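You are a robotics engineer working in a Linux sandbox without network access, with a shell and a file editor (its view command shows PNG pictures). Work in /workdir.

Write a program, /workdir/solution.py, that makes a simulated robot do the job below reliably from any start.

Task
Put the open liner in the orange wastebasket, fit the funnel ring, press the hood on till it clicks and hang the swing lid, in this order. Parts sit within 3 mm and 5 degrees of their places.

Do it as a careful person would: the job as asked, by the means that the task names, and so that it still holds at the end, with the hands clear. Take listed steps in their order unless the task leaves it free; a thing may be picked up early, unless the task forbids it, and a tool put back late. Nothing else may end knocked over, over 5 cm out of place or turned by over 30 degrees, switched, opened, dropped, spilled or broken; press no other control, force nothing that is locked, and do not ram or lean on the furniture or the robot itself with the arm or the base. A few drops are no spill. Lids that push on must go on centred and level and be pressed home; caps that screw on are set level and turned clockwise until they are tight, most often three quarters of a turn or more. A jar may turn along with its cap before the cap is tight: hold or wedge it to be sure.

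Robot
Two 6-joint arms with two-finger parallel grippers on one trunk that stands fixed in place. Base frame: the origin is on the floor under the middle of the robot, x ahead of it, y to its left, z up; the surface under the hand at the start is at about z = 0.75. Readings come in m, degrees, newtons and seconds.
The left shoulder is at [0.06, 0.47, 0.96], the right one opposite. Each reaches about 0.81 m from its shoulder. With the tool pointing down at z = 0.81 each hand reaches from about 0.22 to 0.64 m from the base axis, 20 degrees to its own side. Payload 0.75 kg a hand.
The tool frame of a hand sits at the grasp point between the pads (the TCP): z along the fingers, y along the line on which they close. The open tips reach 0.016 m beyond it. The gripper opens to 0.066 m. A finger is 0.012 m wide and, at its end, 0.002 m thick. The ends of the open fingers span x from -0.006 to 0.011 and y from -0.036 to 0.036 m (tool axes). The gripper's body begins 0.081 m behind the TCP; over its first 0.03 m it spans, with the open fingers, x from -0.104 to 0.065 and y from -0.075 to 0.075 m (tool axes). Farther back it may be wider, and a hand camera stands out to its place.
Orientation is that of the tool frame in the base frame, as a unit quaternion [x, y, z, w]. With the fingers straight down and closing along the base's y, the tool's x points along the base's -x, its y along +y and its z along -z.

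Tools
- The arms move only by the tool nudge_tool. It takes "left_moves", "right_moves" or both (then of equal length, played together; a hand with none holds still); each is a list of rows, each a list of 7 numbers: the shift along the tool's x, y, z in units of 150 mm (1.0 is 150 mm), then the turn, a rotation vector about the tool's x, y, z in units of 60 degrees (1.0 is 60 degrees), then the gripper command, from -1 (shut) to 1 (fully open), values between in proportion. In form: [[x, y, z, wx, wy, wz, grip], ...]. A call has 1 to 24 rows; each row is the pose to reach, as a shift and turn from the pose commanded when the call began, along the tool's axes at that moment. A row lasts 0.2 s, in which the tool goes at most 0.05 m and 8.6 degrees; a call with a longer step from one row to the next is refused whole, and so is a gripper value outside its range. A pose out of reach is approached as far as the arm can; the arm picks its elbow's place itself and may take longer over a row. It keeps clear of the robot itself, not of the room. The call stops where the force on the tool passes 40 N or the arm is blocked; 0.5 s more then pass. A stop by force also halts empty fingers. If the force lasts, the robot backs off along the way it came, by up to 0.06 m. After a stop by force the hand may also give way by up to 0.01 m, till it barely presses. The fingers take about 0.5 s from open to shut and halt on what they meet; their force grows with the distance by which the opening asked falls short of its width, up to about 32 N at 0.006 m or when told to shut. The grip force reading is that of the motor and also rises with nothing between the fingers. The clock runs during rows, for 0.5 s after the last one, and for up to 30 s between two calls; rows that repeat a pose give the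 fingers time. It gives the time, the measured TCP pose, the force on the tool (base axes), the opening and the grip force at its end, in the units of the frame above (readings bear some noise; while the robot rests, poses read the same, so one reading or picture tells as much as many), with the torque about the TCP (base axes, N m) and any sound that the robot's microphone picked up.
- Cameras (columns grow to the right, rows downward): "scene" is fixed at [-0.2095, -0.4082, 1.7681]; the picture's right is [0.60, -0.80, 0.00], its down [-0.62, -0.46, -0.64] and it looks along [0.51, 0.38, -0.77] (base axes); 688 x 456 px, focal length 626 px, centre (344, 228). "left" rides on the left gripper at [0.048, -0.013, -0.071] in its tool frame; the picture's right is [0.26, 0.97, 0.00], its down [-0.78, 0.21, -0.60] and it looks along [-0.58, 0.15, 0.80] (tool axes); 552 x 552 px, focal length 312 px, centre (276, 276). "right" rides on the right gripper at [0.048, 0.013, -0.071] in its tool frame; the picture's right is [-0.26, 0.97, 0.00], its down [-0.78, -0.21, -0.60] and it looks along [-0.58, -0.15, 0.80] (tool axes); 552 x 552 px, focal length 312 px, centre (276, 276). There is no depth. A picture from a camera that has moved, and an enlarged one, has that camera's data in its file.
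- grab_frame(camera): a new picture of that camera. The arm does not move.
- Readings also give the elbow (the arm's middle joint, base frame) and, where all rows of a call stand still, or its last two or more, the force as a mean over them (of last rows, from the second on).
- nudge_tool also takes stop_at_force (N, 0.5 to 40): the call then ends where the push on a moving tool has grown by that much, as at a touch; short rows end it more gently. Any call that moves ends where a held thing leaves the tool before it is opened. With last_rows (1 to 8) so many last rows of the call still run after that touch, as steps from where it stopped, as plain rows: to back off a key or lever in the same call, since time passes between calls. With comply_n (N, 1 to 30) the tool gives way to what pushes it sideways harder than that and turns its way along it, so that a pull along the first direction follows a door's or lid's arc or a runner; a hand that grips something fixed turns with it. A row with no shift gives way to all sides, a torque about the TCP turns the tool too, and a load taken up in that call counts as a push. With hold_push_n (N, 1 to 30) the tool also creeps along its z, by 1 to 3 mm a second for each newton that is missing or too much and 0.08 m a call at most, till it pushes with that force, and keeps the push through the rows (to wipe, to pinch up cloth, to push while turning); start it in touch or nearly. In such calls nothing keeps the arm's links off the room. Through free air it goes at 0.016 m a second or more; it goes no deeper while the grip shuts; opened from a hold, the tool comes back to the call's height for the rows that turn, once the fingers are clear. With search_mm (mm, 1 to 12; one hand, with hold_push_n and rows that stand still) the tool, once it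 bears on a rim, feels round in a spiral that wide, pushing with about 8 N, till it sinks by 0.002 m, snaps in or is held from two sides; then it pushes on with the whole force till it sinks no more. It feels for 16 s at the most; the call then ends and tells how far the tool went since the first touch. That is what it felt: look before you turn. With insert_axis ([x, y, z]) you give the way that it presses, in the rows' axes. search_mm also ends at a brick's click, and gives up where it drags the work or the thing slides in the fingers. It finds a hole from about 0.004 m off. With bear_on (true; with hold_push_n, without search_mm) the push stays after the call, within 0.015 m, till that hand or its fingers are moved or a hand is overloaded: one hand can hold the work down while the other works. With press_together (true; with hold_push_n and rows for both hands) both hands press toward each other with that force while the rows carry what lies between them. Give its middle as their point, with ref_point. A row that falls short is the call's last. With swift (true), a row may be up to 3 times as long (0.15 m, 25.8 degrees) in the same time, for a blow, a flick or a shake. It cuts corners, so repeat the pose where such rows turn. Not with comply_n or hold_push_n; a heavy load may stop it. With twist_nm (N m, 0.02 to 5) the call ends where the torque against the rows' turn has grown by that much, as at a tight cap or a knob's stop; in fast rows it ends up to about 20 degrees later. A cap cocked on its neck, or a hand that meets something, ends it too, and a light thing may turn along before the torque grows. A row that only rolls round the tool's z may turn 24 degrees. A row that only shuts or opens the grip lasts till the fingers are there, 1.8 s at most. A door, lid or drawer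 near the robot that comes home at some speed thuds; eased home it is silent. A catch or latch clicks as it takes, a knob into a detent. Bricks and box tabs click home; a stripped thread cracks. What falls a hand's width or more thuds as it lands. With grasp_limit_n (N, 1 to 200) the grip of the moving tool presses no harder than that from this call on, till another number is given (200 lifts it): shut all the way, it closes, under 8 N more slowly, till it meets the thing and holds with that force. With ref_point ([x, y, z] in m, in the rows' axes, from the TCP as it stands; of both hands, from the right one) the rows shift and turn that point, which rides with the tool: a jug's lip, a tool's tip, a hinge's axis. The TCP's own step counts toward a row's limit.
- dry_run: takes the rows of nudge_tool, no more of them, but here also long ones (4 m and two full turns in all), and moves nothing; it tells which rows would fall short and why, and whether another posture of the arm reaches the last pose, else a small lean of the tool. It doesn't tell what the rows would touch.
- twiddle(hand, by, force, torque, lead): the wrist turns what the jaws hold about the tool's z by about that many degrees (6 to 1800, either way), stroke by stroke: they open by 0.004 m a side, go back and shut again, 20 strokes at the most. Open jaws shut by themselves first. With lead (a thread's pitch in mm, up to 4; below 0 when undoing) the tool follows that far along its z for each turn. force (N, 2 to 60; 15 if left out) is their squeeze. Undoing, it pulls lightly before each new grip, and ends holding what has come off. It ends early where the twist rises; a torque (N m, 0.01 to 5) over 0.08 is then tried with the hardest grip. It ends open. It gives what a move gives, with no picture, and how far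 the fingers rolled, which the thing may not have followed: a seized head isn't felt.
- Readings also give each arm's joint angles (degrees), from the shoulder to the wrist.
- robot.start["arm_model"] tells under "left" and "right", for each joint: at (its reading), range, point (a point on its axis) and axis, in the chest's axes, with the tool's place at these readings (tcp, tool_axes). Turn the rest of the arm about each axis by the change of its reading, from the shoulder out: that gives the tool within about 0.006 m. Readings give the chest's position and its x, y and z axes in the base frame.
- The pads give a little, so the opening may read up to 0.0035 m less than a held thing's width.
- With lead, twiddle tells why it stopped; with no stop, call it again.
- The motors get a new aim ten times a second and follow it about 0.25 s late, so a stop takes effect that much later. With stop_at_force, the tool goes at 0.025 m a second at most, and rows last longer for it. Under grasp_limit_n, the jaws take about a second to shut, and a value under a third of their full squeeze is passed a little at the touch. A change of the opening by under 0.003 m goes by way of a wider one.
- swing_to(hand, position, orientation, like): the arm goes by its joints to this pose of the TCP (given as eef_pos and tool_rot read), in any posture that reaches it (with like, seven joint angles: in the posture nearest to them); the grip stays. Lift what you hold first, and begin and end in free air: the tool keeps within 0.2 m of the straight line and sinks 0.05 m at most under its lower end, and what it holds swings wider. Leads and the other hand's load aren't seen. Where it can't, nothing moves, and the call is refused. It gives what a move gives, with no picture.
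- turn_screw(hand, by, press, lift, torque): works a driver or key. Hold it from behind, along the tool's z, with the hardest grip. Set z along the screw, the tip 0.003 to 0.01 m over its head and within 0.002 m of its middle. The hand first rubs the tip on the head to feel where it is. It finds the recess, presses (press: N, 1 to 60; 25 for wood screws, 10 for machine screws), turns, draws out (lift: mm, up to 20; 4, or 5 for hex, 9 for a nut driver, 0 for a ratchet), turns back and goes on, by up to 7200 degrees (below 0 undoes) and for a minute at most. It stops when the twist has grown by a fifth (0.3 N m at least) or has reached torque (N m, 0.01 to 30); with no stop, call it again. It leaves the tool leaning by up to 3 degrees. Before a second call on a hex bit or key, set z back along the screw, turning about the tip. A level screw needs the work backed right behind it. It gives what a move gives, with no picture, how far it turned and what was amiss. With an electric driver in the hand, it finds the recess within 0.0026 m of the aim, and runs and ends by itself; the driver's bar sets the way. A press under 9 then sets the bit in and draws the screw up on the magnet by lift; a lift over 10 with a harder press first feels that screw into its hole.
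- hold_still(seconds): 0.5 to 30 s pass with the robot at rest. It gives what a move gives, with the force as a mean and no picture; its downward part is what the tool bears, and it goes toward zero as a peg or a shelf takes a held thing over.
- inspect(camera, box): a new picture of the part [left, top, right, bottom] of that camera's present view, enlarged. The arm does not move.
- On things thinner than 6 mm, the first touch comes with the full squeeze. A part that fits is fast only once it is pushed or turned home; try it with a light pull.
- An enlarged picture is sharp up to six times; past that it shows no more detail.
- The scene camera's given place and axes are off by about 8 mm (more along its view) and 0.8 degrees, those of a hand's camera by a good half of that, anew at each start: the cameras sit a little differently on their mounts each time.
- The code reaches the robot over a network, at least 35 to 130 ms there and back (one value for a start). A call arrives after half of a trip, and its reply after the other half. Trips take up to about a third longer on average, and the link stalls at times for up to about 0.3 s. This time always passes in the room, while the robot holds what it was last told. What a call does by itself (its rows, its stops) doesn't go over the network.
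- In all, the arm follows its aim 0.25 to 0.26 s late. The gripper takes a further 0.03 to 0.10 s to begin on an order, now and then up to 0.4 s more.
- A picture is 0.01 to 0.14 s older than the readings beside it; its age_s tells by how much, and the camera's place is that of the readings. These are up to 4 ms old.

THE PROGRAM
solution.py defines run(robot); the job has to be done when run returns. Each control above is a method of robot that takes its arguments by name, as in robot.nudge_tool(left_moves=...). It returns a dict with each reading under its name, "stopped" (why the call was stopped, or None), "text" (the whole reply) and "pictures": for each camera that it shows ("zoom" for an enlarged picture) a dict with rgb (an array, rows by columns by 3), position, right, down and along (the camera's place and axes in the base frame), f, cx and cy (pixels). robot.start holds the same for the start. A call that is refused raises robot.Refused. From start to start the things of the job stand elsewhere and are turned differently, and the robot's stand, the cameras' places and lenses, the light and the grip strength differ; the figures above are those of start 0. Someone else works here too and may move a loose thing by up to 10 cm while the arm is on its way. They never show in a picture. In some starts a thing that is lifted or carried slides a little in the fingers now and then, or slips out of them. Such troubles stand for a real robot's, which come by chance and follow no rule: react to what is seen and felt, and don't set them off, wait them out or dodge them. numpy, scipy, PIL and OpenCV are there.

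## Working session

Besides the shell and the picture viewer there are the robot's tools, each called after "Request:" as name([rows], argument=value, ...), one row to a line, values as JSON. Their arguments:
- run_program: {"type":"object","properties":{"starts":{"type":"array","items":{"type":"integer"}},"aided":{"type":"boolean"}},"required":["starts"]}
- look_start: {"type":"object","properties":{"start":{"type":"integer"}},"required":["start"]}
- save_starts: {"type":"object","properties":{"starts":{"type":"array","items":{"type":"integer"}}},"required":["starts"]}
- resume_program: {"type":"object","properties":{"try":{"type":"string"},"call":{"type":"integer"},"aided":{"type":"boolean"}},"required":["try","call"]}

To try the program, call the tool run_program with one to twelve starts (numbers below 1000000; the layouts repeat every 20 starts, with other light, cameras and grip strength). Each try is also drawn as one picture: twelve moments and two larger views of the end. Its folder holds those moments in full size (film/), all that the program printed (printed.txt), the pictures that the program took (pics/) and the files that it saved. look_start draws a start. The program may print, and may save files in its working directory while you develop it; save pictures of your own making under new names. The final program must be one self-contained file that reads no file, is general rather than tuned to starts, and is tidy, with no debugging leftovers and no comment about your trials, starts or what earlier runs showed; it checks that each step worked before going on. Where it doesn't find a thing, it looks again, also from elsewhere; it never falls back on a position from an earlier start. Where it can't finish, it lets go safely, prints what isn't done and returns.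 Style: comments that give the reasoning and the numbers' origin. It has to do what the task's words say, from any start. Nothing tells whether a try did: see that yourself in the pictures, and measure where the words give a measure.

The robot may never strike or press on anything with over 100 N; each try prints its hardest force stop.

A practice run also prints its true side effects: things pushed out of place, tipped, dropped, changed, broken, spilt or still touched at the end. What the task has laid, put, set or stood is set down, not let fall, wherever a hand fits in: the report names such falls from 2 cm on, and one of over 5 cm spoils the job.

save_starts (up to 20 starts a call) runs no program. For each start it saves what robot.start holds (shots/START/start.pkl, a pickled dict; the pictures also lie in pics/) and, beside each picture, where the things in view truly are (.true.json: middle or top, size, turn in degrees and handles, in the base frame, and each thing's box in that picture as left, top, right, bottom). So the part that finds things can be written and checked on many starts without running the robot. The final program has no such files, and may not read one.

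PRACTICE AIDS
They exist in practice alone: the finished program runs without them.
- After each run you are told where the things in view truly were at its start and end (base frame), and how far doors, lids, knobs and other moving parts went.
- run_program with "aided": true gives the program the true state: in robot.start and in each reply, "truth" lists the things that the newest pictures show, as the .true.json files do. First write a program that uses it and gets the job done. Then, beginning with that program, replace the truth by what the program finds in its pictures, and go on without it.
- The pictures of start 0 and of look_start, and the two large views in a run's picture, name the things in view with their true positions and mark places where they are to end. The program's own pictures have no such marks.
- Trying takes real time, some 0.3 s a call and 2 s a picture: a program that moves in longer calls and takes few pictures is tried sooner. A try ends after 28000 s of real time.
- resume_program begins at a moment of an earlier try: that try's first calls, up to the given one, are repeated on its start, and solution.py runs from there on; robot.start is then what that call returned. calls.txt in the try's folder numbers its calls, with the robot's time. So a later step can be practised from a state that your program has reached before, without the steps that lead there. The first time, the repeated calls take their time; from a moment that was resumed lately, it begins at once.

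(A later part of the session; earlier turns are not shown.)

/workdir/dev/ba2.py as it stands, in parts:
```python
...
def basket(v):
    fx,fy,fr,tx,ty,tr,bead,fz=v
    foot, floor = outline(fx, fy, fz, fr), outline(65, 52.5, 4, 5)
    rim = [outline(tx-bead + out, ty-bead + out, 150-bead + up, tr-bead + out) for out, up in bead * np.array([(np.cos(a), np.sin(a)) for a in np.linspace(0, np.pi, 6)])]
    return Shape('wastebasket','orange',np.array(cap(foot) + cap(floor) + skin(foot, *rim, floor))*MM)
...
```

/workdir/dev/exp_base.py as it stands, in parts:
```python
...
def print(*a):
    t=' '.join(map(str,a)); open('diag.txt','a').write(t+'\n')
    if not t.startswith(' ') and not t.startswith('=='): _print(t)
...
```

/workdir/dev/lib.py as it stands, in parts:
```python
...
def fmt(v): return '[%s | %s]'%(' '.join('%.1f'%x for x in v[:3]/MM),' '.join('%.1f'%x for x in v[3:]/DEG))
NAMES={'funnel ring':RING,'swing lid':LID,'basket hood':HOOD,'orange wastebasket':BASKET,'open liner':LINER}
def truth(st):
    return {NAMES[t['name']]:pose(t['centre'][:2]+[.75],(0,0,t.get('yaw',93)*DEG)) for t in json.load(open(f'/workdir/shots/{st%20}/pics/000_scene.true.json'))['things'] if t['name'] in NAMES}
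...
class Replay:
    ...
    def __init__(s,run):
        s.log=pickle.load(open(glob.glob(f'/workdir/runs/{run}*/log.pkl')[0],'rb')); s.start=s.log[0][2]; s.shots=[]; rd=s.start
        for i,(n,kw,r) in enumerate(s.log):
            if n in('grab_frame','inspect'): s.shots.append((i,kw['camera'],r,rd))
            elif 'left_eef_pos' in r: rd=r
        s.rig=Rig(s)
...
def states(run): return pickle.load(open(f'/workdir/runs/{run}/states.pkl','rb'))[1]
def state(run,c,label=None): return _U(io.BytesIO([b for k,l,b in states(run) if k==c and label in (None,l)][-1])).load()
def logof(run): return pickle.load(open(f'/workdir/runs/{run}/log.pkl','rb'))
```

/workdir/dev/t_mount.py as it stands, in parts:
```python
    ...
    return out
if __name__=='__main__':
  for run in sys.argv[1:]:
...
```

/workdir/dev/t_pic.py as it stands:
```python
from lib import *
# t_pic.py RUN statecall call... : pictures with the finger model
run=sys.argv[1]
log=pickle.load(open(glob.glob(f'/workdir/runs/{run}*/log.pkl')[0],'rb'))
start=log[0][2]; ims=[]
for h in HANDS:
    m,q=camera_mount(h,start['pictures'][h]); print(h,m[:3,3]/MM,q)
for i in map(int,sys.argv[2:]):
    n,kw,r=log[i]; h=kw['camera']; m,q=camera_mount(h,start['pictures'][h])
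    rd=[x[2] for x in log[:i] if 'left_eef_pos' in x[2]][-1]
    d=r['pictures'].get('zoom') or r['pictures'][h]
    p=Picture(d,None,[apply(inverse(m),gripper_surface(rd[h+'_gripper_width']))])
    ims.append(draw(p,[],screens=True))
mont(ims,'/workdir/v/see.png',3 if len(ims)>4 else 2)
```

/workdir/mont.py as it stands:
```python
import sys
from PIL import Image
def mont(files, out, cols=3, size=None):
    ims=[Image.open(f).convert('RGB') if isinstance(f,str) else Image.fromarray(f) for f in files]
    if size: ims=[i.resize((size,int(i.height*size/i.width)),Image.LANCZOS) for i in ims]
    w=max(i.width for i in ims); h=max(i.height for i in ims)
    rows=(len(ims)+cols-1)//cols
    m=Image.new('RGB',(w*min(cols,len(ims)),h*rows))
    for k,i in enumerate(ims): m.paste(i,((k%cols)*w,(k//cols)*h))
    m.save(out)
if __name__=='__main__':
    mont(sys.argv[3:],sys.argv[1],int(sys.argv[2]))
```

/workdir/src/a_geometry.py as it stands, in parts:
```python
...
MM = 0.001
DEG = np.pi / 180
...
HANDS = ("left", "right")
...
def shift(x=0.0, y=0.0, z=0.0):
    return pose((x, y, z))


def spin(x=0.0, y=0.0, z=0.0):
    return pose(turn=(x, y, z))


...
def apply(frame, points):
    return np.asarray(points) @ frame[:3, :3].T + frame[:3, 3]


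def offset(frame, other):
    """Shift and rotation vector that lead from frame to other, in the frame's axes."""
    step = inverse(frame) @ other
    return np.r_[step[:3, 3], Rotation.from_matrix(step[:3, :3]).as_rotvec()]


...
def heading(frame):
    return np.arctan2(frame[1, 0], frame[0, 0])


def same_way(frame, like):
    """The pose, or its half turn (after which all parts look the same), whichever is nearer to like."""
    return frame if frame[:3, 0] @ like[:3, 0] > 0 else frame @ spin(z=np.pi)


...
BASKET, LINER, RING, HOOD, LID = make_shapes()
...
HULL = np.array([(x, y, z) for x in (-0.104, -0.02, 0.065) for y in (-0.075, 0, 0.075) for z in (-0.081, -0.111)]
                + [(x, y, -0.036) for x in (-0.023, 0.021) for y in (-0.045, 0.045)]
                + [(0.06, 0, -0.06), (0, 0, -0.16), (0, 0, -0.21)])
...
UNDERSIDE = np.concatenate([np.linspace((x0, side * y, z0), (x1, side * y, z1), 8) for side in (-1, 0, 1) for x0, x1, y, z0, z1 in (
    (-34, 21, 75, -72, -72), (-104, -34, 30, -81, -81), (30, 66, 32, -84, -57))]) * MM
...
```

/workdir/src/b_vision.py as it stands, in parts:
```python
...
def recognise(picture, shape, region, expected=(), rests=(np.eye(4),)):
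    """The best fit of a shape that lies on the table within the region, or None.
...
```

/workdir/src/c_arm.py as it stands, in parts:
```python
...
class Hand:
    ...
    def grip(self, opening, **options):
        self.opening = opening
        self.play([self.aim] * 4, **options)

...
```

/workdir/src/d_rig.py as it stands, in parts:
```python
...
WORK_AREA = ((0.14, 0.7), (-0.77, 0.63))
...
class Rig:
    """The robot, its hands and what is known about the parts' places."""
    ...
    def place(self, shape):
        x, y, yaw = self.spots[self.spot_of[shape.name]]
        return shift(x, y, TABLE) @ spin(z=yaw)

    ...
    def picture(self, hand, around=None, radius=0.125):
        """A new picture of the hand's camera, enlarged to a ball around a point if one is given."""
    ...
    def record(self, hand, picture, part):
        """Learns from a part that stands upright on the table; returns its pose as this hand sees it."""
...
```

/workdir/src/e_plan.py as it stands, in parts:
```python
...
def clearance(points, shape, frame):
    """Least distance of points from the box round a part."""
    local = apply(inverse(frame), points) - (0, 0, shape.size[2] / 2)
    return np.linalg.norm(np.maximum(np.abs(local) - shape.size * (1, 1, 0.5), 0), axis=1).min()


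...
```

```bash
cd /workdir/dev && python3 t_land.py 033 035 038; for r in 143 147 149; do sed -n '/@ [0-9]* insert/,/sits/p' ../runs/038_start$r/diag.txt | grep 'in hand\|TRUE\|miss' | head -9 | cut -c1-110; echo; done
```

```text
033_start125 l 30,46/0 l40 t 999 c22 pre [-8.4  1.7] up 10 0.898 post [-6.2  3.8] move [2.2 2. ] [-1.6 1.4 1.3 | 0.1 0.8 0.1]
033_start128 l 45,46/0 l 8 t -26 c4 pre [-0. -0.] up 6 0.894 post [-1.3 -0.6] move [-1.3 -0.6] [0.0 2.5 -2.3 | 0.2 -0.4 -0.3]
033_start130 l -45,46/0 l 8 t-123 c5 pre [-3.6  0.4] up 8 0.898 post [-0.5  0.9] move [3.1 0.5] [2.2 1.1 1.0 | -0.7 0.5 0.8]
033_start131 l 48,46/0 l 0 t  11 c1 pre [-1.7  2.7] up 8 0.896 post [1.  4.4] move [2.7 1.7] [0.1 1.0 0.2 | 0.6 -0.2 -0.1]
035_start126 l 30,46/0 l40 t  18 c17 pre [-2.6  1.2] up 17 0.905 post [3.2 5.5] move [5.8 4.4] [0.7 -1.4 -0.2 | -0.6 0.1 -0.1]
035_start133 r -42,46/0 l16 t -82 c9 pre [-6.1  0.2] up 5 0.894 post [-3.1 -0.4] move [ 2.9 -0.6] [-0.5 0.5 -0.1 | -0.4 1.4 -0.8]
035_start137 l 60,-29/0 l16 t 107 c10 pre [-5.1 -0.7] up 9 0.898 post [-1.6  1.6] move [3.5 2.2] [1.0 3.4 1.7 | 1.5 0.8 0.2]
035_start145 l 30,46/0 l40 t 999 c22 pre [-3.4  2.3] up 9 0.897 post [3.7 3.3] move [7.1 1. ] [0.4 0.9 -0.6 | 0.7 0.3 1.7]
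038_start143 r 60,25/0 l24 t -22 c14 pre [-2.1 -2.9] up 12 0.901 post [2.9 6.5] move [5.  9.4] [-0.7 -0.8 0.9 | 0.1 -0.0 0.4]
038_start144 r -35,46/0 l32 t -95 c19 pre [-2.9 -2.1] up 9 0.898 post [-2.  -1.1] move [1. 1.] [-0.5 1.3 0.4 | 0.6 0.1 -0.1]
038_start147 l 35,46/0 l32 t  -2 c13 pre [-0.  1.] up 12 0.901 post [5.9 3.2] move [5.9 2.2] [-0.7 0.5 1.8 | -0.6 -0.7 0.2]
038_start149 l -48,46/0 l 0 t-107 c2 pre [-1.2  0.7] up 6 0.896 post [ 3.2 -0.2] move [ 4.4 -1. ] [1.8 -0.0 0.1 | 0.2 -0.4 0.6]
038_start152 l 60,-25/0 l24 t -82 c14 pre [-0.8 -1.2] up 9 0.897 post [1.8 1.4] move [2.6 2.5] [-0.8 0.0 0.8 | 0.3 1.2 -1.1]
038_start154 l 60,-25/0 l24 t -82 c13 pre [-3.7 -1.8] up 17 0.906 post [1.  0.2] move [4.7 2. ] [-1.3 -2.0 -0.8 | -0.1 0.2 -2.1]
  in hand [3.7 7.7 2.1 | 5.9 1.2 0.6] at [6.0 6.7 183.7 | 1.7 0.7 1.4] 0.0014
   TRUE liner [  6.8   4.7 169. ] yaw  tilt  0 1.07 basket [0.484, -0.098, 0.825] 159.0
  miss [8.0 7.8 21.0 | -1.3 0.8 1.3]
  in hand [3.6 7.7 1.8 | 6.2 0.9 1.0] at [-2.7 -0.9 163.2 | 3.1 -0.0 0.4] 0.0014
   TRUE liner [ -2.7  -4.2 148. ] yaw  tilt  0 1.049 basket [0.484, -0.098, 0.825] 159.0
  miss [-0.7 -0.8 0.9 | 0.1 -0.0 0.4]
  in hand [-13.9 6.9 -22.7 | -0.2 18.1 -0.2] at [-13.1 6.0 75.8 | 0.1 18.4 0.5] 0.0041
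   TRUE funnel ring [  8.2  -4.2 138. ] yaw 0.0 tilt 19 0  basket [0.484, -0.097, 0.825] 158.0
  miss [-23.5 6.0 36.4 | 0.0 -0.0 0.5]

  in hand [-2.7 14.7 -11.1 | 10.6 0.9 0.4] at [-5.1 17.9 174.6 | 10.8 1.0 0.4] 0.0016
   TRUE liner [  3.8  -7.1 159. ] yaw  tilt  0 1.066 basket [0.389, -0.097, 0.825] -88.0
  miss [-3.1 18.5 11.4 | 7.8 1.0 0.4]
  in hand [-5.5 18.6 -11.9 | 11.8 1.4 -0.4] at [-4.4 3.4 160.8 | 4.2 0.3 -0.6] 0.0016
   TRUE liner [  3.   -0.1 146. ] yaw  tilt  0 1.048 basket [0.389, -0.097, 0.825] -88.0
  miss [-2.4 3.4 -1.7 | 1.2 0.3 -0.6]
  in hand [-5.7 18.7 -10.5 | 11.1 0.6 -0.5] at [-2.7 0.4 164.1 | 2.4 -0.7 0.2] 0.0016
   TRUE liner [  2.1   1.9 148. ] yaw  tilt  0 1.049 basket [0.389, -0.097, 0.825] -88.0
  miss [-0.7 0.5 1.8 | -0.6 -0.7 0.2]

  in hand [-5.1 2.1 -6.8 | 4.9 1.2 -5.2] at [-7.2 3.1 175.7 | 6.1 0.5 -4.9] 0.0013
   TRUE liner [ -7.5  -2.9 160. ] yaw  tilt  0 1.064 basket [0.419, 0.024, 0.825] -14.0
  miss [-9.2 3.8 13.2 | 3.1 0.4 -4.9]
  in hand [-1.0 5.2 -6.8 | 5.3 0.4 -4.9] at [6.4 5.3 163.8 | 3.6 -1.0 0.5] 0.0013
   TRUE liner [  4.9   1.2 149. ] yaw  tilt  0 1.053 basket [0.419, 0.024, 0.825] -14.0
  miss [4.4 5.4 1.2 | 0.6 -0.9 0.6]
  in hand [-0.1 6.2 -6.8 | 5.7 0.2 -4.4] at [3.8 -0.1 162.4 | 3.2 -0.4 0.6] 0.0013
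   TRUE liner [  2.9  -3.4 148. ] yaw  tilt  0 1.051 basket [0.419, 0.024, 0.825] -14.0
  miss [1.8 -0.0 0.1 | 0.2 -0.4 0.6]
```

```bash
cd /workdir/dev && cat > t_tmp.py <<'EOF'
from lib import *
run='038_start154'
for k,l,b in states(run)[:9]:
    job,args=state(run,k,l); rig=job.rig
    print(k,l,(rig.place(BASKET)[:2,3]/MM).round(1),round(heading(rig.place(BASKET))/DEG,1),None if job.basket is None else (job.basket[:3,3]/MM).round(1),'ring',(rig.place(RING)[:2,3]/MM).round(1),[(h.error/DEG).round(1) for h in rig.hands])
job,(plan,)=state(run,97,'pick'); B=shift(.451,.008,.75)@spin(z=12*DEG); T=shift(.475,-.242,.75)@spin(z=-111*DEG); T=same_way(T,plan.source)
for back in (0,.02,.035,.06,.085,.11):
    t=T@plan.grip@shift(z=-back); print(back,clearance(apply(t,HULL),BASKET,B)/MM,clearance(apply(t,UNDERSIDE),BASKET,B)/MM)
print(plan.grip, plan.source@plan.grip)
EOF
python3 t_tmp.py; grep "seen" ../runs/038_start154/diag.txt | head -20; python3 t_pic.py 038_start154 88 94 97 102
```

```text
16 complete [465.6  -1.1] 10.3 None ring [ 481.8 -253. ] [array([ 0. , -0.7, -0.6, -3.3,  0.6, -2.1]), array([ 0. , -0.2,  0.4, -4. , -1.1, -6. ])]
23 pick [465.6  -2.7] 10.1 [465.6  -2.7 750. ] ring [ 481.9 -254.6] [array([ 0. , -0.7, -0.6, -3.3,  0.6, -2.1]), array([ 0. , -0.2,  0.4, -4.1, -1. , -5.9])]
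47 insert [465.6  -2.7] 10.1 [465.6  -2.7 750. ] ring [ 481.9 -254.6] [array([ 0. , -0.7, -0.6, -3.3,  0.6, -2.1]), array([ 0. , -0.2,  0.4, -4.1, -1. , -5.9])]
77 release [465.6  -2.7] 10.1 [466.1  -2.6 749.8] ring [ 481.9 -254.6] [array([ 0. , -0.7, -0.6, -3.3,  0.6, -2.1]), array([ 0. , -0.2,  0.4, -4.1, -1. , -5.9])]
81 inspect [465.6  -2.7] 10.1 [466.1  -2.6 749.8] ring [ 481.9 -254.6] [array([ 0. , -0.7, -0.6, -3.3,  0.6, -2.1]), array([ 0. , -0.2,  0.4, -4.1, -1. , -5.9])]
89 complete [466.   -3.1] 10.4 [466.   -3.1 749.8] ring [ 481.9 -254.6] [array([ 0. , -0.7, -0.6, -3.3,  0.6, -2.1]), array([ 0. , -0.2,  0.4, -4.1, -1. , -5.9])]
97 pick [449.1  -5.4] 10.6 [449.1  -5.4 750. ] ring [ 481.9 -254.6] [array([ 0. , -0.6, -0.6, -3.4,  0.4, -1.8]), array([ 0. , -0.2,  0.4, -4.1, -1. , -5.9])]
104 take_stock [449.   -5.1] 10.6 [449.1  -5.4 750. ] ring [ 481.7 -255.5] [array([ 0. , -0.6, -0.6, -3.4,  0.4, -1.8]), array([ 0. , -0.1,  0.3, -4.1, -1. , -5.9])]
115 pick [471.7   3.5] 11.2 [449.1  -5.4 750. ] ring [ 532.3 -275.1] [array([ 0. , -0.6, -0.6, -3.4,  0.4, -1.8]), array([ 0. , -0.3,  0.5, -4.2, -1. , -5.9])]
0 20.716291958636734 21.589651686862208
0.02 16.420303577946644 13.86185756070811
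0.035 10.624457983331045 8.066011966092509
0.06 11.611540323730885 8.396449530160528
0.085 7.838284721132637 7.838284721132637
0.11 28.94557154308677 28.843144642328614
[[-0.99026807  0.         -0.1391731   0.00519757]
 [ 0.06958655  0.8660254  -0.49513403  0.06031338]
 [ 0.12052744 -0.5        -0.8575973   0.0275837 ]
 [ 0.          0.          0.          1.        ]] [[-0.43293295 -0.80388729  0.407841    0.42780253]
 [-0.89333207  0.3221261  -0.31335695 -0.22730597]
 [ 0.12052744 -0.5        -0.8575973   0.7775837 ]
 [ 0.          0.          0.          1.        ]]
  seen left swing lid 0 [0.0 0.0 -0.6 | -0.2 -0.1 -0.0]
  seen left wastebasket 1 [-0.0 0.0 -1.2 | -0.3 -0.4 0.0]
  seen left liner 2 [-0.0 0.0 -0.7 | -0.0 -0.6 0.0]
  seen left swing lid 0 [0.1 -0.0 2.1 | -0.4 -0.1 -0.0]
  seen left wastebasket 1 [0.0 2.4 0.4 | 0.9 -1.0 0.2]
  seen left liner 2 [1.1 1.3 0.9 | 0.3 0.2 -0.1]
  seen right funnel ring 3 [-0.0 0.0 0.2 | 0.2 -0.0 0.0]
  seen right hood 4 [0.0 0.0 -0.8 | -0.1 0.1 0.0]
  seen right wastebasket 5 [-0.0 -0.0 -6.4 | -0.3 -0.5 -0.0]
  seen right funnel ring 3 [-1.4 0.1 1.4 | -0.2 0.1 -0.0]
  seen right hood 4 [-1.1 0.2 -0.8 | -0.5 0.1 0.0]
  seen right wastebasket 5 [-2.1 -1.6 -2.6 | -0.0 0.1 0.2]
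  seen right funnel ring 3 [-0.9 -0.1 1.5 | -0.3 -0.1 -0.0]
  seen right wastebasket 5 [-0.0 -0.1 0.6 | 0.7 -0.3 -0.2]
  seen right wastebasket 5 [-1.4 -0.4 0.4 | 0.3 -0.3 0.1]
  seen left wastebasket 7 [-0.0 0.0 -1.8 | -0.5 0.2 0.0]
  seen left wastebasket 7 [-0.2 3.0 3.5 | -0.7 -0.2 0.4]
  seen right funnel ring 3 [-1.0 0.1 -0.2 | 0.0 -0.1 -0.0]
  seen right funnel ring 8 [-0.0 0.0 2.2 | -0.2 -0.2 0.0]
  seen right wastebasket 9 [-0.0 -0.0 -2.5 | -0.3 1.1 -0.0]
left [ 50.77648371 -15.94831025 -73.50794391] 0.6428571428571429
right [ 38.63458052   8.15231325 -58.14384708] 0.8392857142857143
```

```bash
cd /workdir/dev && cat > t_tmp.py <<'EOF'
from lib import *
for path in sorted(glob.glob('/workdir/runs/03[0-9]*/states.pkl')):
    run=path.split('/')[3]
    try:
        S=states(run); log=logof(run)
        if S[0][1]!='complete': continue
        out=[]
        for k,l,b in (S[0],[s for s in S if s[1]=='press'][0]):
            job,_=state(run,k,l); rig=job.rig
            by=[{s[2] for s in rig.sightings if s[0] is h} for h in rig.hands]
            T=[t for i in range(k,-1,-1) for t in log[i][2].get('truth',[]) if t['name']=='orange wastebasket'][0]
            out.append('shared %d waist %4.1f %4.1f basket err %s'%(len(by[0]&by[1]),*(h.error[0]/DEG for h in rig.hands),((rig.place(BASKET)[:2,3]-T['centre'][:2])/MM).round(0)))
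        print(run,' | '.join(out))
    except Exception as e: print(run,'?',repr(e)[:60])
EOF
python3 t_tmp.py
```

```text
030_start122 ? IndexError('list index out of range')
031_start124 ? IndexError('list index out of range')
032_start124 ? IndexError('list index out of range')
033_start125 ? IndexError('list index out of range')
033_start128 shared 1 waist  1.6  0.2 basket err [ 3. -1.] | shared 1 waist  1.7  0.5 basket err [ 3. -1.]
033_start130 shared 1 waist -0.3 -0.2 basket err [-6. -0.] | shared 1 waist -0.3 -0.1 basket err [-6. -2.]
033_start131 shared 1 waist  0.2  0.0 basket err [-0. -2.] | shared 1 waist  0.2  0.2 basket err [-2. -1.]
035_start126 shared 1 waist  0.5 -0.1 basket err [ 3. -2.] | shared 1 waist  0.3 -0.1 basket err [-2. -3.]
035_start133 shared 1 waist  0.2 -0.4 basket err [ 6. -4.] | shared 1 waist  0.6 -0.2 basket err [6. 0.]
035_start137 shared 1 waist -0.0 -1.5 basket err [2. 2.] | shared 2 waist -0.0 -1.9 basket err [ 4. -1.]
035_start145 shared 1 waist  0.1 -0.2 basket err [ 1. -5.] | shared 1 waist  0.3 -0.5 basket err [-2.  0.]
038_start143 shared 1 waist -0.4  0.3 basket err [ 4. -5.] | shared 1 waist  0.0  0.6 basket err [2. 3.]
038_start144 shared 1 waist  1.2  0.1 basket err [-1.  4.] | shared 1 waist  1.5 -0.2 basket err [-0.  4.]
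038_start147 shared 1 waist  0.9  0.3 basket err [ 1. -7.] | shared 1 waist  1.6  0.5 basket err [ 2. -1.]
038_start149 shared 1 waist -0.4  0.4 basket err [-5.  7.] | shared 1 waist -0.7  0.6 basket err [-8.  4.]
038_start152 shared 1 waist -0.4  0.1 basket err [ 6. -0.] | shared 1 waist -0.4  0.5 basket err [6. 4.]
038_start154 shared 0 waist  0.0  0.0 basket err [15. -9.] | shared 0 waist  0.0  0.0 basket err [ -5. -11.]
```

```bash
cd /workdir/dev && cat > t_survey.py <<'EOF'
from lib import *
from multiprocessing import Pool
_p=print
def one(run):
    log=logof(run); out=[]
    class R:
        start=log[0][2]; Refused=RuntimeError
        def grab_frame(s,**k): return s.r
    r=R(); rig=Rig(r); end=states(run)[0][0]
    globals()['print']=lambda *a:None
    for n,kw,rep in log[1:end+1]:
        if n=='grab_frame':
            r.r=rep; hand=rig.hands[HANDS.index(kw['camera'])]; p=rig.picture(hand)
            for sh in ([BASKET,LINER,LID] if hand is rig.left else [BASKET,RING,HOOD]):
                part=recognise(p,sh,WORK_AREA,[rig.place(sh)] if sh.name in rig.spot_of else [])
                if part:
                    if sh.name in rig.spot_of:
                        d=offset(rig.place(sh),same_way(part.pose,rig.place(sh)))
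                        if np.hypot(*d[:2])>.011: out.append('%s %s %.0f/%.1f'%(hand.name[0],sh.name[-4:],np.hypot(*d[:2])/MM,d[5]/DEG))
                    rig.record(hand,p,part)
        else: rig.reading=rep
    T=truth(int(run.split('start')[1]))
    return '%s spots %d waist %4.1f %4.1f '%(run,len(rig.spots),*(h.error[0]/DEG for h in rig.hands))+' '.join(str(((rig.place(s)-T[s])[:2,3]/MM).round(0)) for s in (BASKET,LID,HOOD))+' '+', '.join(out)
if __name__=='__main__':
    runs=[p.split('/')[3] for a in sys.argv[1:] for p in sorted(glob.glob(f'/workdir/runs/{a}*/states.pkl'))]
    with Pool(2) as p:
        for l in p.imap(one,runs): _p(l)
EOF
time python3 t_survey.py 033 035 038
```

```text
  seen left swing lid 0 [0.0 0.0 -0.3 | -0.1 0.1 0.0]
  seen left liner 1 [0.0 0.0 -1.7 | 0.1 -0.3 0.0]
  seen left swing lid 0 [0.4 0.1 0.6 | -0.4 0.4 0.1]
  seen left wastebasket 2 [0.0 0.0 -3.2 | -0.4 0.8 -0.0]
  seen left liner 1 [1.7 1.1 0.7 | 0.2 -0.1 -0.2]
  seen right funnel ring 3 [0.0 0.0 0.1 | 0.0 -0.0 0.0]
  seen right hood 4 [-0.0 0.0 1.0 | -0.0 -0.2 -0.0]
  seen right wastebasket 2 [0.5 -0.3 -6.9 | 0.2 -0.3 -0.2]
  seen right funnel ring 3 [-0.3 0.4 1.4 | -0.1 0.2 -0.0]
  seen right hood 4 [-0.8 -0.2 0.1 | -0.8 0.6 -0.1]
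  seen right wastebasket 2 [-0.5 1.6 -3.4 | 0.1 0.1 -0.1]
  seen right funnel ring 3 [0.2 0.2 2.2 | -0.2 0.2 -0.0]
  seen left swing lid 0 [-0.0 0.0 -0.3 | -0.1 0.1 0.0]
  seen left wastebasket 1 [0.0 0.0 -0.6 | -0.3 0.2 0.0]
  seen left liner 2 [0.0 0.0 -2.9 | 0.2 1.4 0.0]
  seen left swing lid 0 [0.4 -0.0 1.3 | -0.7 -0.1 -0.1]
  seen left wastebasket 1 [2.0 -0.8 0.5 | -0.4 0.2 0.1]
  seen left liner 3 [-0.0 0.0 -0.8 | 0.2 0.9 0.0]
  seen right funnel ring 4 [0.0 0.0 0.2 | 0.1 -0.0 0.0]
  seen right hood 5 [0.0 0.0 1.2 | -0.4 0.2 -0.0]
  seen right wastebasket 1 [0.4 -0.4 -4.1 | -0.1 1.1 -0.7]
  seen right funnel ring 4 [0.2 -0.2 0.4 | -0.1 -0.4 0.1]
  seen right hood 5 [-0.3 -0.0 -0.6 | -1.0 0.3 0.2]
  seen right wastebasket 1 [1.2 2.1 -2.1 | 0.1 0.1 0.1]
  seen right funnel ring 4 [-0.6 0.4 1.8 | -0.3 -0.2 0.0]
  seen left swing lid 0 [-0.0 0.0 0.2 | 0.2 0.0 0.0]
  seen left liner 1 [0.0 0.0 -4.7 | -0.1 -0.3 0.0]
  seen left swing lid 0 [0.3 -0.4 -0.6 | 0.4 -0.2 -0.2]
  seen left wastebasket 2 [-0.0 0.0 0.2 | -1.2 -1.0 -0.0]
  seen left liner 1 [2.1 0.5 0.7 | 0.3 -0.7 0.3]
  seen left swing lid 0 [-0.1 0.3 2.1 | 0.0 -0.1 0.0]
  seen right funnel ring 3 [-0.0 0.0 0.3 | 0.1 0.2 -0.0]
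  seen right hood 4 [0.0 0.0 -1.4 | 0.5 0.3 0.0]
  seen right wastebasket 2 [0.2 -0.4 -3.1 | 1.1 0.5 0.4]
  seen right funnel ring 3 [-0.8 0.8 2.9 | 0.1 0.1 0.1]
  seen right wastebasket 2 [-1.6 1.1 -1.5 | 1.1 0.4 -0.3]
  seen left swing lid 0 [0.0 0.0 -0.3 | -0.1 0.1 0.0]
  seen left liner 1 [0.0 0.0 -1.3 | 0.2 -0.2 0.0]
  seen left swing lid 0 [0.3 0.1 0.5 | -0.5 0.3 0.0]
  seen left wastebasket 2 [0.0 0.0 -3.1 | -0.3 0.9 -0.0]
  seen left liner 1 [2.1 0.9 0.9 | 0.2 0.0 -0.2]
  seen right funnel ring 3 [0.0 0.0 0.2 | 0.1 -0.0 0.0]
  seen right hood 4 [-0.0 0.0 -0.3 | -0.3 0.3 0.0]
  seen right wastebasket 2 [0.4 0.0 -7.1 | -0.9 -0.6 -0.1]
  seen right funnel ring 3 [-0.6 0.6 1.7 | 0.2 0.4 -0.0]
  seen right hood 4 [-4.4 -5.9 -14.0 | 0.3 -0.4 0.2]
  seen right wastebasket 2 [0.9 2.9 -3.4 | 0.6 0.5 -0.4]
  seen right funnel ring 3 [1.5 0.5 2.5 | -0.1 0.2 0.0]
  seen left swing lid 0 [0.0 0.0 -0.2 | -0.2 -0.0 -0.0]
  seen left liner 1 [0.0 0.0 -1.1 | 0.1 -0.3 0.0]
  seen left swing lid 0 [0.2 -0.1 0.4 | -0.6 0.5 0.1]
  seen left wastebasket 2 [0.0 -0.0 0.6 | 0.7 0.7 0.0]
  seen left liner 1 [-0.6 -0.2 -0.9 | -0.4 0.5 -0.1]
  seen right funnel ring 3 [-0.0 -0.0 0.2 | -0.1 0.1 0.0]
  seen right wastebasket 2 [-0.9 -0.2 -3.1 | 0.4 -0.2 0.1]
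  seen right funnel ring 3 [0.3 -0.2 2.3 | 0.1 -0.1 0.0]
  seen right wastebasket 2 [0.1 -0.1 -2.1 | 0.2 -0.3 -0.3]
  seen right funnel ring 3 [0.3 0.1 3.3 | -0.1 -0.3 -0.1]
  seen right wastebasket 2 [1.9 -1.6 -0.4 | -0.4 -0.5 0.3]
  seen right funnel ring 3 [0.2 0.0 2.5 | 0.3 -0.1 0.1]
  seen right wastebasket 2 [-1.5 -0.1 -1.5 | -0.2 0.0 -0.2]
  seen right funnel ring 3 [-1.0 -0.7 1.7 | 0.1 -0.2 -0.0]
  seen right hood 4 [0.0 0.0 3.3 | -0.4 0.4 0.0]
  seen left swing lid 0 [0.0 0.0 -0.2 | -0.1 0.3 0.0]
  seen left wastebasket 1 [0.0 -0.0 0.8 | 1.3 0.1 -0.0]
  seen left liner 2 [0.0 0.0 -2.3 | 0.3 -0.2 0.0]
  seen left swing lid 0 [0.5 -0.3 0.1 | -0.8 0.4 -0.1]
  seen left wastebasket 1 [2.2 -1.4 -0.2 | -0.6 -0.1 0.2]
  seen left liner 2 [0.8 0.3 -0.6 | -0.7 0.3 0.1]
  seen right hood 3 [-0.0 -0.0 -0.2 | 0.1 -0.2 -0.0]
  seen right wastebasket 1 [0.1 0.4 -1.3 | -0.6 -0.4 0.0]
  seen right funnel ring 4 [-0.0 0.0 2.0 | -0.1 -0.3 -0.0]
  seen right hood 3 [0.1 -0.2 -1.0 | 0.2 -0.4 0.0]
  seen right wastebasket 1 [-0.9 3.0 -1.9 | -0.0 -0.1 -0.1]
  seen right funnel ring 4 [-0.4 -0.6 1.7 | -0.3 -0.4 0.0]
  seen left swing lid 0 [0.0 0.0 -0.6 | -0.2 -0.1 -0.0]
  seen left wastebasket 1 [-0.0 0.0 -1.2 | -0.3 -0.4 0.0]
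  seen left liner 2 [-0.0 0.0 -0.7 | -0.0 -0.6 0.0]
  seen left swing lid 0 [0.1 -0.0 2.1 | -0.4 -0.1 -0.0]
  seen left wastebasket 1 [0.0 2.4 0.4 | 0.9 -1.0 0.2]
  seen left liner 2 [1.1 1.3 0.9 | 0.3 0.2 -0.1]
  seen right funnel ring 3 [-0.0 0.0 0.2 | 0.2 -0.0 0.0]
  seen right hood 4 [0.0 0.0 -0.8 | -0.1 0.1 0.0]
  seen right wastebasket 5 [-0.0 -0.0 -6.4 | -0.3 -0.5 -0.0]
  seen right funnel ring 3 [-1.4 0.1 1.4 | -0.2 0.1 -0.0]
  seen right hood 4 [-1.1 0.2 -0.8 | -0.5 0.1 0.0]
  seen right wastebasket 5 [-2.1 -1.6 -2.6 | -0.0 0.1 0.2]
  seen right funnel ring 3 [-0.9 -0.1 1.5 | -0.3 -0.1 -0.0]
  seen left liner 0 [0.0 0.0 -0.6 | -0.1 0.2 -0.0]
  seen left swing lid 1 [-0.0 0.0 1.3 | -0.2 0.2 -0.0]
  seen left wastebasket 2 [0.0 0.0 -0.5 | 0.4 0.0 -0.0]
  seen left liner 0 [1.8 0.9 -1.1 | -1.4 0.5 -0.3]
  seen left swing lid 1 [-0.8 0.4 1.7 | 0.3 0.2 0.0]
  seen left wastebasket 2 [0.5 0.7 -0.9 | 0.1 0.4 -0.1]
  seen right hood 3 [-0.0 -0.0 0.3 | 0.1 0.1 0.0]
  seen right wastebasket 2 [1.4 -0.2 -4.7 | -0.1 0.4 0.0]
  seen right funnel ring 4 [-0.0 -0.0 2.5 | 0.9 0.8 -0.0]
  seen right hood 3 [-0.4 -1.9 1.5 | 0.7 0.5 -0.1]
  seen right wastebasket 2 [-1.5 0.4 -0.8 | 0.5 -0.3 -0.2]
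  seen right funnel ring 4 [1.0 -0.6 1.8 | 0.4 -0.2 -0.0]
  seen left swing lid 0 [0.0 0.0 -0.4 | -0.2 -0.1 -0.0]
  seen left wastebasket 1 [0.0 0.0 -0.9 | -0.3 -0.2 0.0]
  seen left liner 2 [0.0 0.0 -1.6 | 0.5 0.1 0.0]
  seen left swing lid 0 [0.8 0.1 1.1 | -0.2 0.3 0.1]
  seen left wastebasket 1 [2.8 1.5 0.3 | 0.4 -0.1 -0.0]
  seen left liner 2 [1.4 0.3 -0.3 | 0.1 0.7 -0.1]
  seen right hood 3 [-0.0 0.0 -0.0 | -0.0 -0.1 0.0]
  seen right wastebasket 1 [0.1 -0.3 -1.5 | 0.2 0.0 -0.1]
  seen right funnel ring 4 [-0.0 -0.0 2.0 | 0.1 0.2 -0.0]
  seen right hood 3 [-0.6 0.3 0.3 | -0.2 0.0 -0.0]
  seen right wastebasket 1 [-1.0 0.5 0.4 | -0.7 0.0 -0.1]
  seen right funnel ring 4 [0.3 0.4 1.1 | 0.2 0.1 -0.1]
  seen left swing lid 0 [0.0 0.0 -0.2 | -0.1 -0.1 0.0]
  seen left wastebasket 1 [0.0 0.0 -1.3 | -1.0 -0.1 0.0]
  seen left liner 2 [0.0 0.0 -3.5 | 0.5 0.0 0.0]
  seen left swing lid 0 [0.5 0.3 1.6 | -0.5 0.4 0.2]
  seen left wastebasket 1 [2.4 0.1 0.0 | 0.0 -0.3 -0.0]
  seen left liner 2 [2.3 1.0 -0.3 | 0.1 0.3 -0.1]
  seen right hood 3 [-0.0 0.0 -0.0 | -0.0 -0.1 -0.0]
  seen right wastebasket 1 [-0.2 -0.3 -2.5 | 0.1 -0.5 0.3]
  seen right funnel ring 4 [-0.0 0.0 1.6 | -0.2 0.5 -0.0]
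  seen right hood 3 [-1.1 0.1 0.6 | -0.9 -0.1 -0.0]
  seen right wastebasket 1 [0.1 -0.1 -6.7 | 0.3 -0.8 -0.3]
  seen right funnel ring 4 [0.5 0.4 1.6 | -0.3 0.1 0.1]
  seen left swing lid 0 [-0.0 0.0 -0.0 | -0.0 -0.0 -0.0]
  seen left wastebasket 1 [-0.0 0.0 -0.4 | -0.3 -0.2 0.0]
  seen left liner 2 [0.0 0.0 -1.5 | -0.0 0.5 -0.0]
  seen left swing lid 0 [0.2 -0.2 0.8 | 0.1 0.0 0.3]
  seen left wastebasket 1 [-0.1 0.6 0.2 | -0.2 -0.3 0.1]
  seen left liner 2 [0.5 0.6 -0.4 | 0.0 0.6 0.2]
  seen right hood 3 [0.0 0.0 0.1 | 0.0 0.3 0.0]
  seen right funnel ring 4 [0.0 0.0 -0.6 | -0.1 0.6 -0.0]
  seen right wastebasket 1 [-0.7 0.9 -1.3 | 1.4 -0.4 0.1]
  seen right funnel ring 4 [1.0 2.3 -0.2 | -0.4 0.1 0.1]
  seen left swing lid 0 [0.0 0.0 -0.1 | -0.0 0.1 -0.0]
  seen left liner 1 [0.0 0.0 -1.7 | 0.2 0.1 -0.0]
  seen left swing lid 0 [0.5 -0.1 0.3 | -0.6 0.6 0.1]
  seen left wastebasket 2 [0.0 -0.0 1.2 | -0.1 0.3 -0.0]
  seen left liner 1 [1.1 0.4 -1.6 | 0.4 -0.4 0.1]
  seen right funnel ring 3 [-0.0 -0.0 0.3 | 0.1 0.2 -0.0]
  seen right hood 4 [0.0 0.0 -0.1 | -0.0 0.0 0.0]
  seen right wastebasket 2 [0.1 0.2 -4.8 | 0.0 -0.2 0.2]
  seen right funnel ring 3 [0.6 0.3 1.0 | 0.4 -0.1 -0.1]
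  seen right hood 4 [-0.7 -0.2 -1.6 | -0.2 -0.1 -0.0]
  seen right wastebasket 2 [0.1 1.2 -1.4 | 0.0 0.7 -0.5]
  seen left swing lid 0 [0.0 0.0 -0.6 | -0.3 0.1 -0.0]
  seen left swing lid 0 [1.0 0.4 -0.2 | -0.9 -0.2 0.0]
  seen left wastebasket 1 [0.0 0.0 -0.8 | -1.3 -0.1 -0.0]
  seen left liner 2 [0.0 -0.0 -0.6 | 0.3 -0.6 -0.0]
  seen right funnel ring 3 [0.0 0.0 0.0 | -0.0 -0.1 0.0]
  seen right hood 4 [-0.0 0.0 -2.1 | -0.8 0.6 -0.0]
  seen right wastebasket 1 [-0.1 -0.8 0.6 | 0.0 0.2 0.2]
  seen right funnel ring 3 [-0.7 1.2 1.2 | 0.3 -0.3 0.2]
  seen right wastebasket 1 [-0.7 -0.7 -1.8 | 0.9 0.3 -0.0]
  seen left swing lid 0 [0.0 -0.0 -0.0 | 0.2 0.0 -0.0]
  seen left wastebasket 1 [0.0 0.0 -0.8 | -1.3 0.3 0.0]
  seen left liner 2 [0.0 0.0 -0.9 | 0.1 -0.2 0.0]
  seen left swing lid 0 [0.0 -0.2 0.1 | -0.4 0.1 -0.1]
  seen left wastebasket 1 [-0.3 2.6 0.7 | -0.1 0.0 0.3]
  seen left liner 2 [1.7 -0.6 -0.3 | -1.2 -0.4 -0.1]
  seen right funnel ring 3 [-0.0 -0.0 0.2 | 0.1 0.1 -0.0]
  seen right wastebasket 1 [-0.5 -0.2 -3.5 | 0.1 -1.8 -0.6]
  seen right funnel ring 3 [-0.4 -0.3 0.5 | 0.4 0.2 0.1]
  seen right wastebasket 1 [-2.1 -2.1 -3.3 | -0.2 0.8 -0.1]
  seen right wastebasket 1 [-3.6 0.9 2.7 | 0.6 0.5 0.1]
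  seen right funnel ring 3 [1.6 -0.5 1.9 | 0.2 -0.3 -0.0]
  seen right hood 4 [0.0 0.0 0.7 | 0.2 0.3 0.0]
033_start125 spots 5 waist  0.2 -0.4 [ 2. -4.] [-4.  0.] [-5. -5.] r sket 12/-1.2
033_start128 spots 5 waist  1.6  0.2 [ 3. -1.] [ 0. -1.] [-3. -1.] l iner 24/-0.7, r sket 26/-0.4, r hood 15/-0.1
033_start130 spots 6 waist -0.3 -0.2 [-6. -0.] [-5.  0.] [-10.  -0.] l iner 14/0.3
033_start131 spots 5 waist  0.2  0.0 [-0. -2.] [1. 0.] [-3. -3.] r sket 27/-4.2
035_start126 spots 5 waist  0.5 -0.1 [ 3. -2.] [ 1. -1.] [-4. -6.] r sket 15/-0.6
035_start133 spots 5 waist  0.2 -0.4 [ 6. -4.] [2. 3.] [-0. -6.] l  lid 11/-0.4
035_start137 spots 5 waist -0.0 -1.5 [2. 2.] [-3.  3.] [-3. -4.] r sket 24/5.3, r ring 14/0.2
035_start145 spots 5 waist  0.1 -0.2 [ 1. -5.] [-4. -1.] [ -1. -12.] r hood 20/0.3
038_start143 spots 5 waist -0.4  0.3 [ 4. -5.] [ 2. -2.] [-2. -5.] 
038_start144 spots 5 waist  1.2  0.1 [-1.  4.] [-6.  4.] [-1.  0.] r sket 23/0.7
038_start147 spots 5 waist  0.9  0.3 [ 1. -7.] [-0. -3.] [-1. -5.] r sket 12/2.0
038_start149 spots 5 waist -0.4  0.4 [-5.  7.] [-12.   6.] [-2.  5.] r sket 12/-0.6
038_start152 spots 5 waist -0.4  0.1 [ 6. -0.] [4. 5.] [6. 0.] r sket 16/-5.7
038_start154 spots 6 waist  0.0  0.0 [15. -9.] [-1. -2.] [  4. -11.] r sket 31/-6.1, r ring 14/-0.0
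real	3m18.116s
user	6m12.646s
sys	0m8.792s
```

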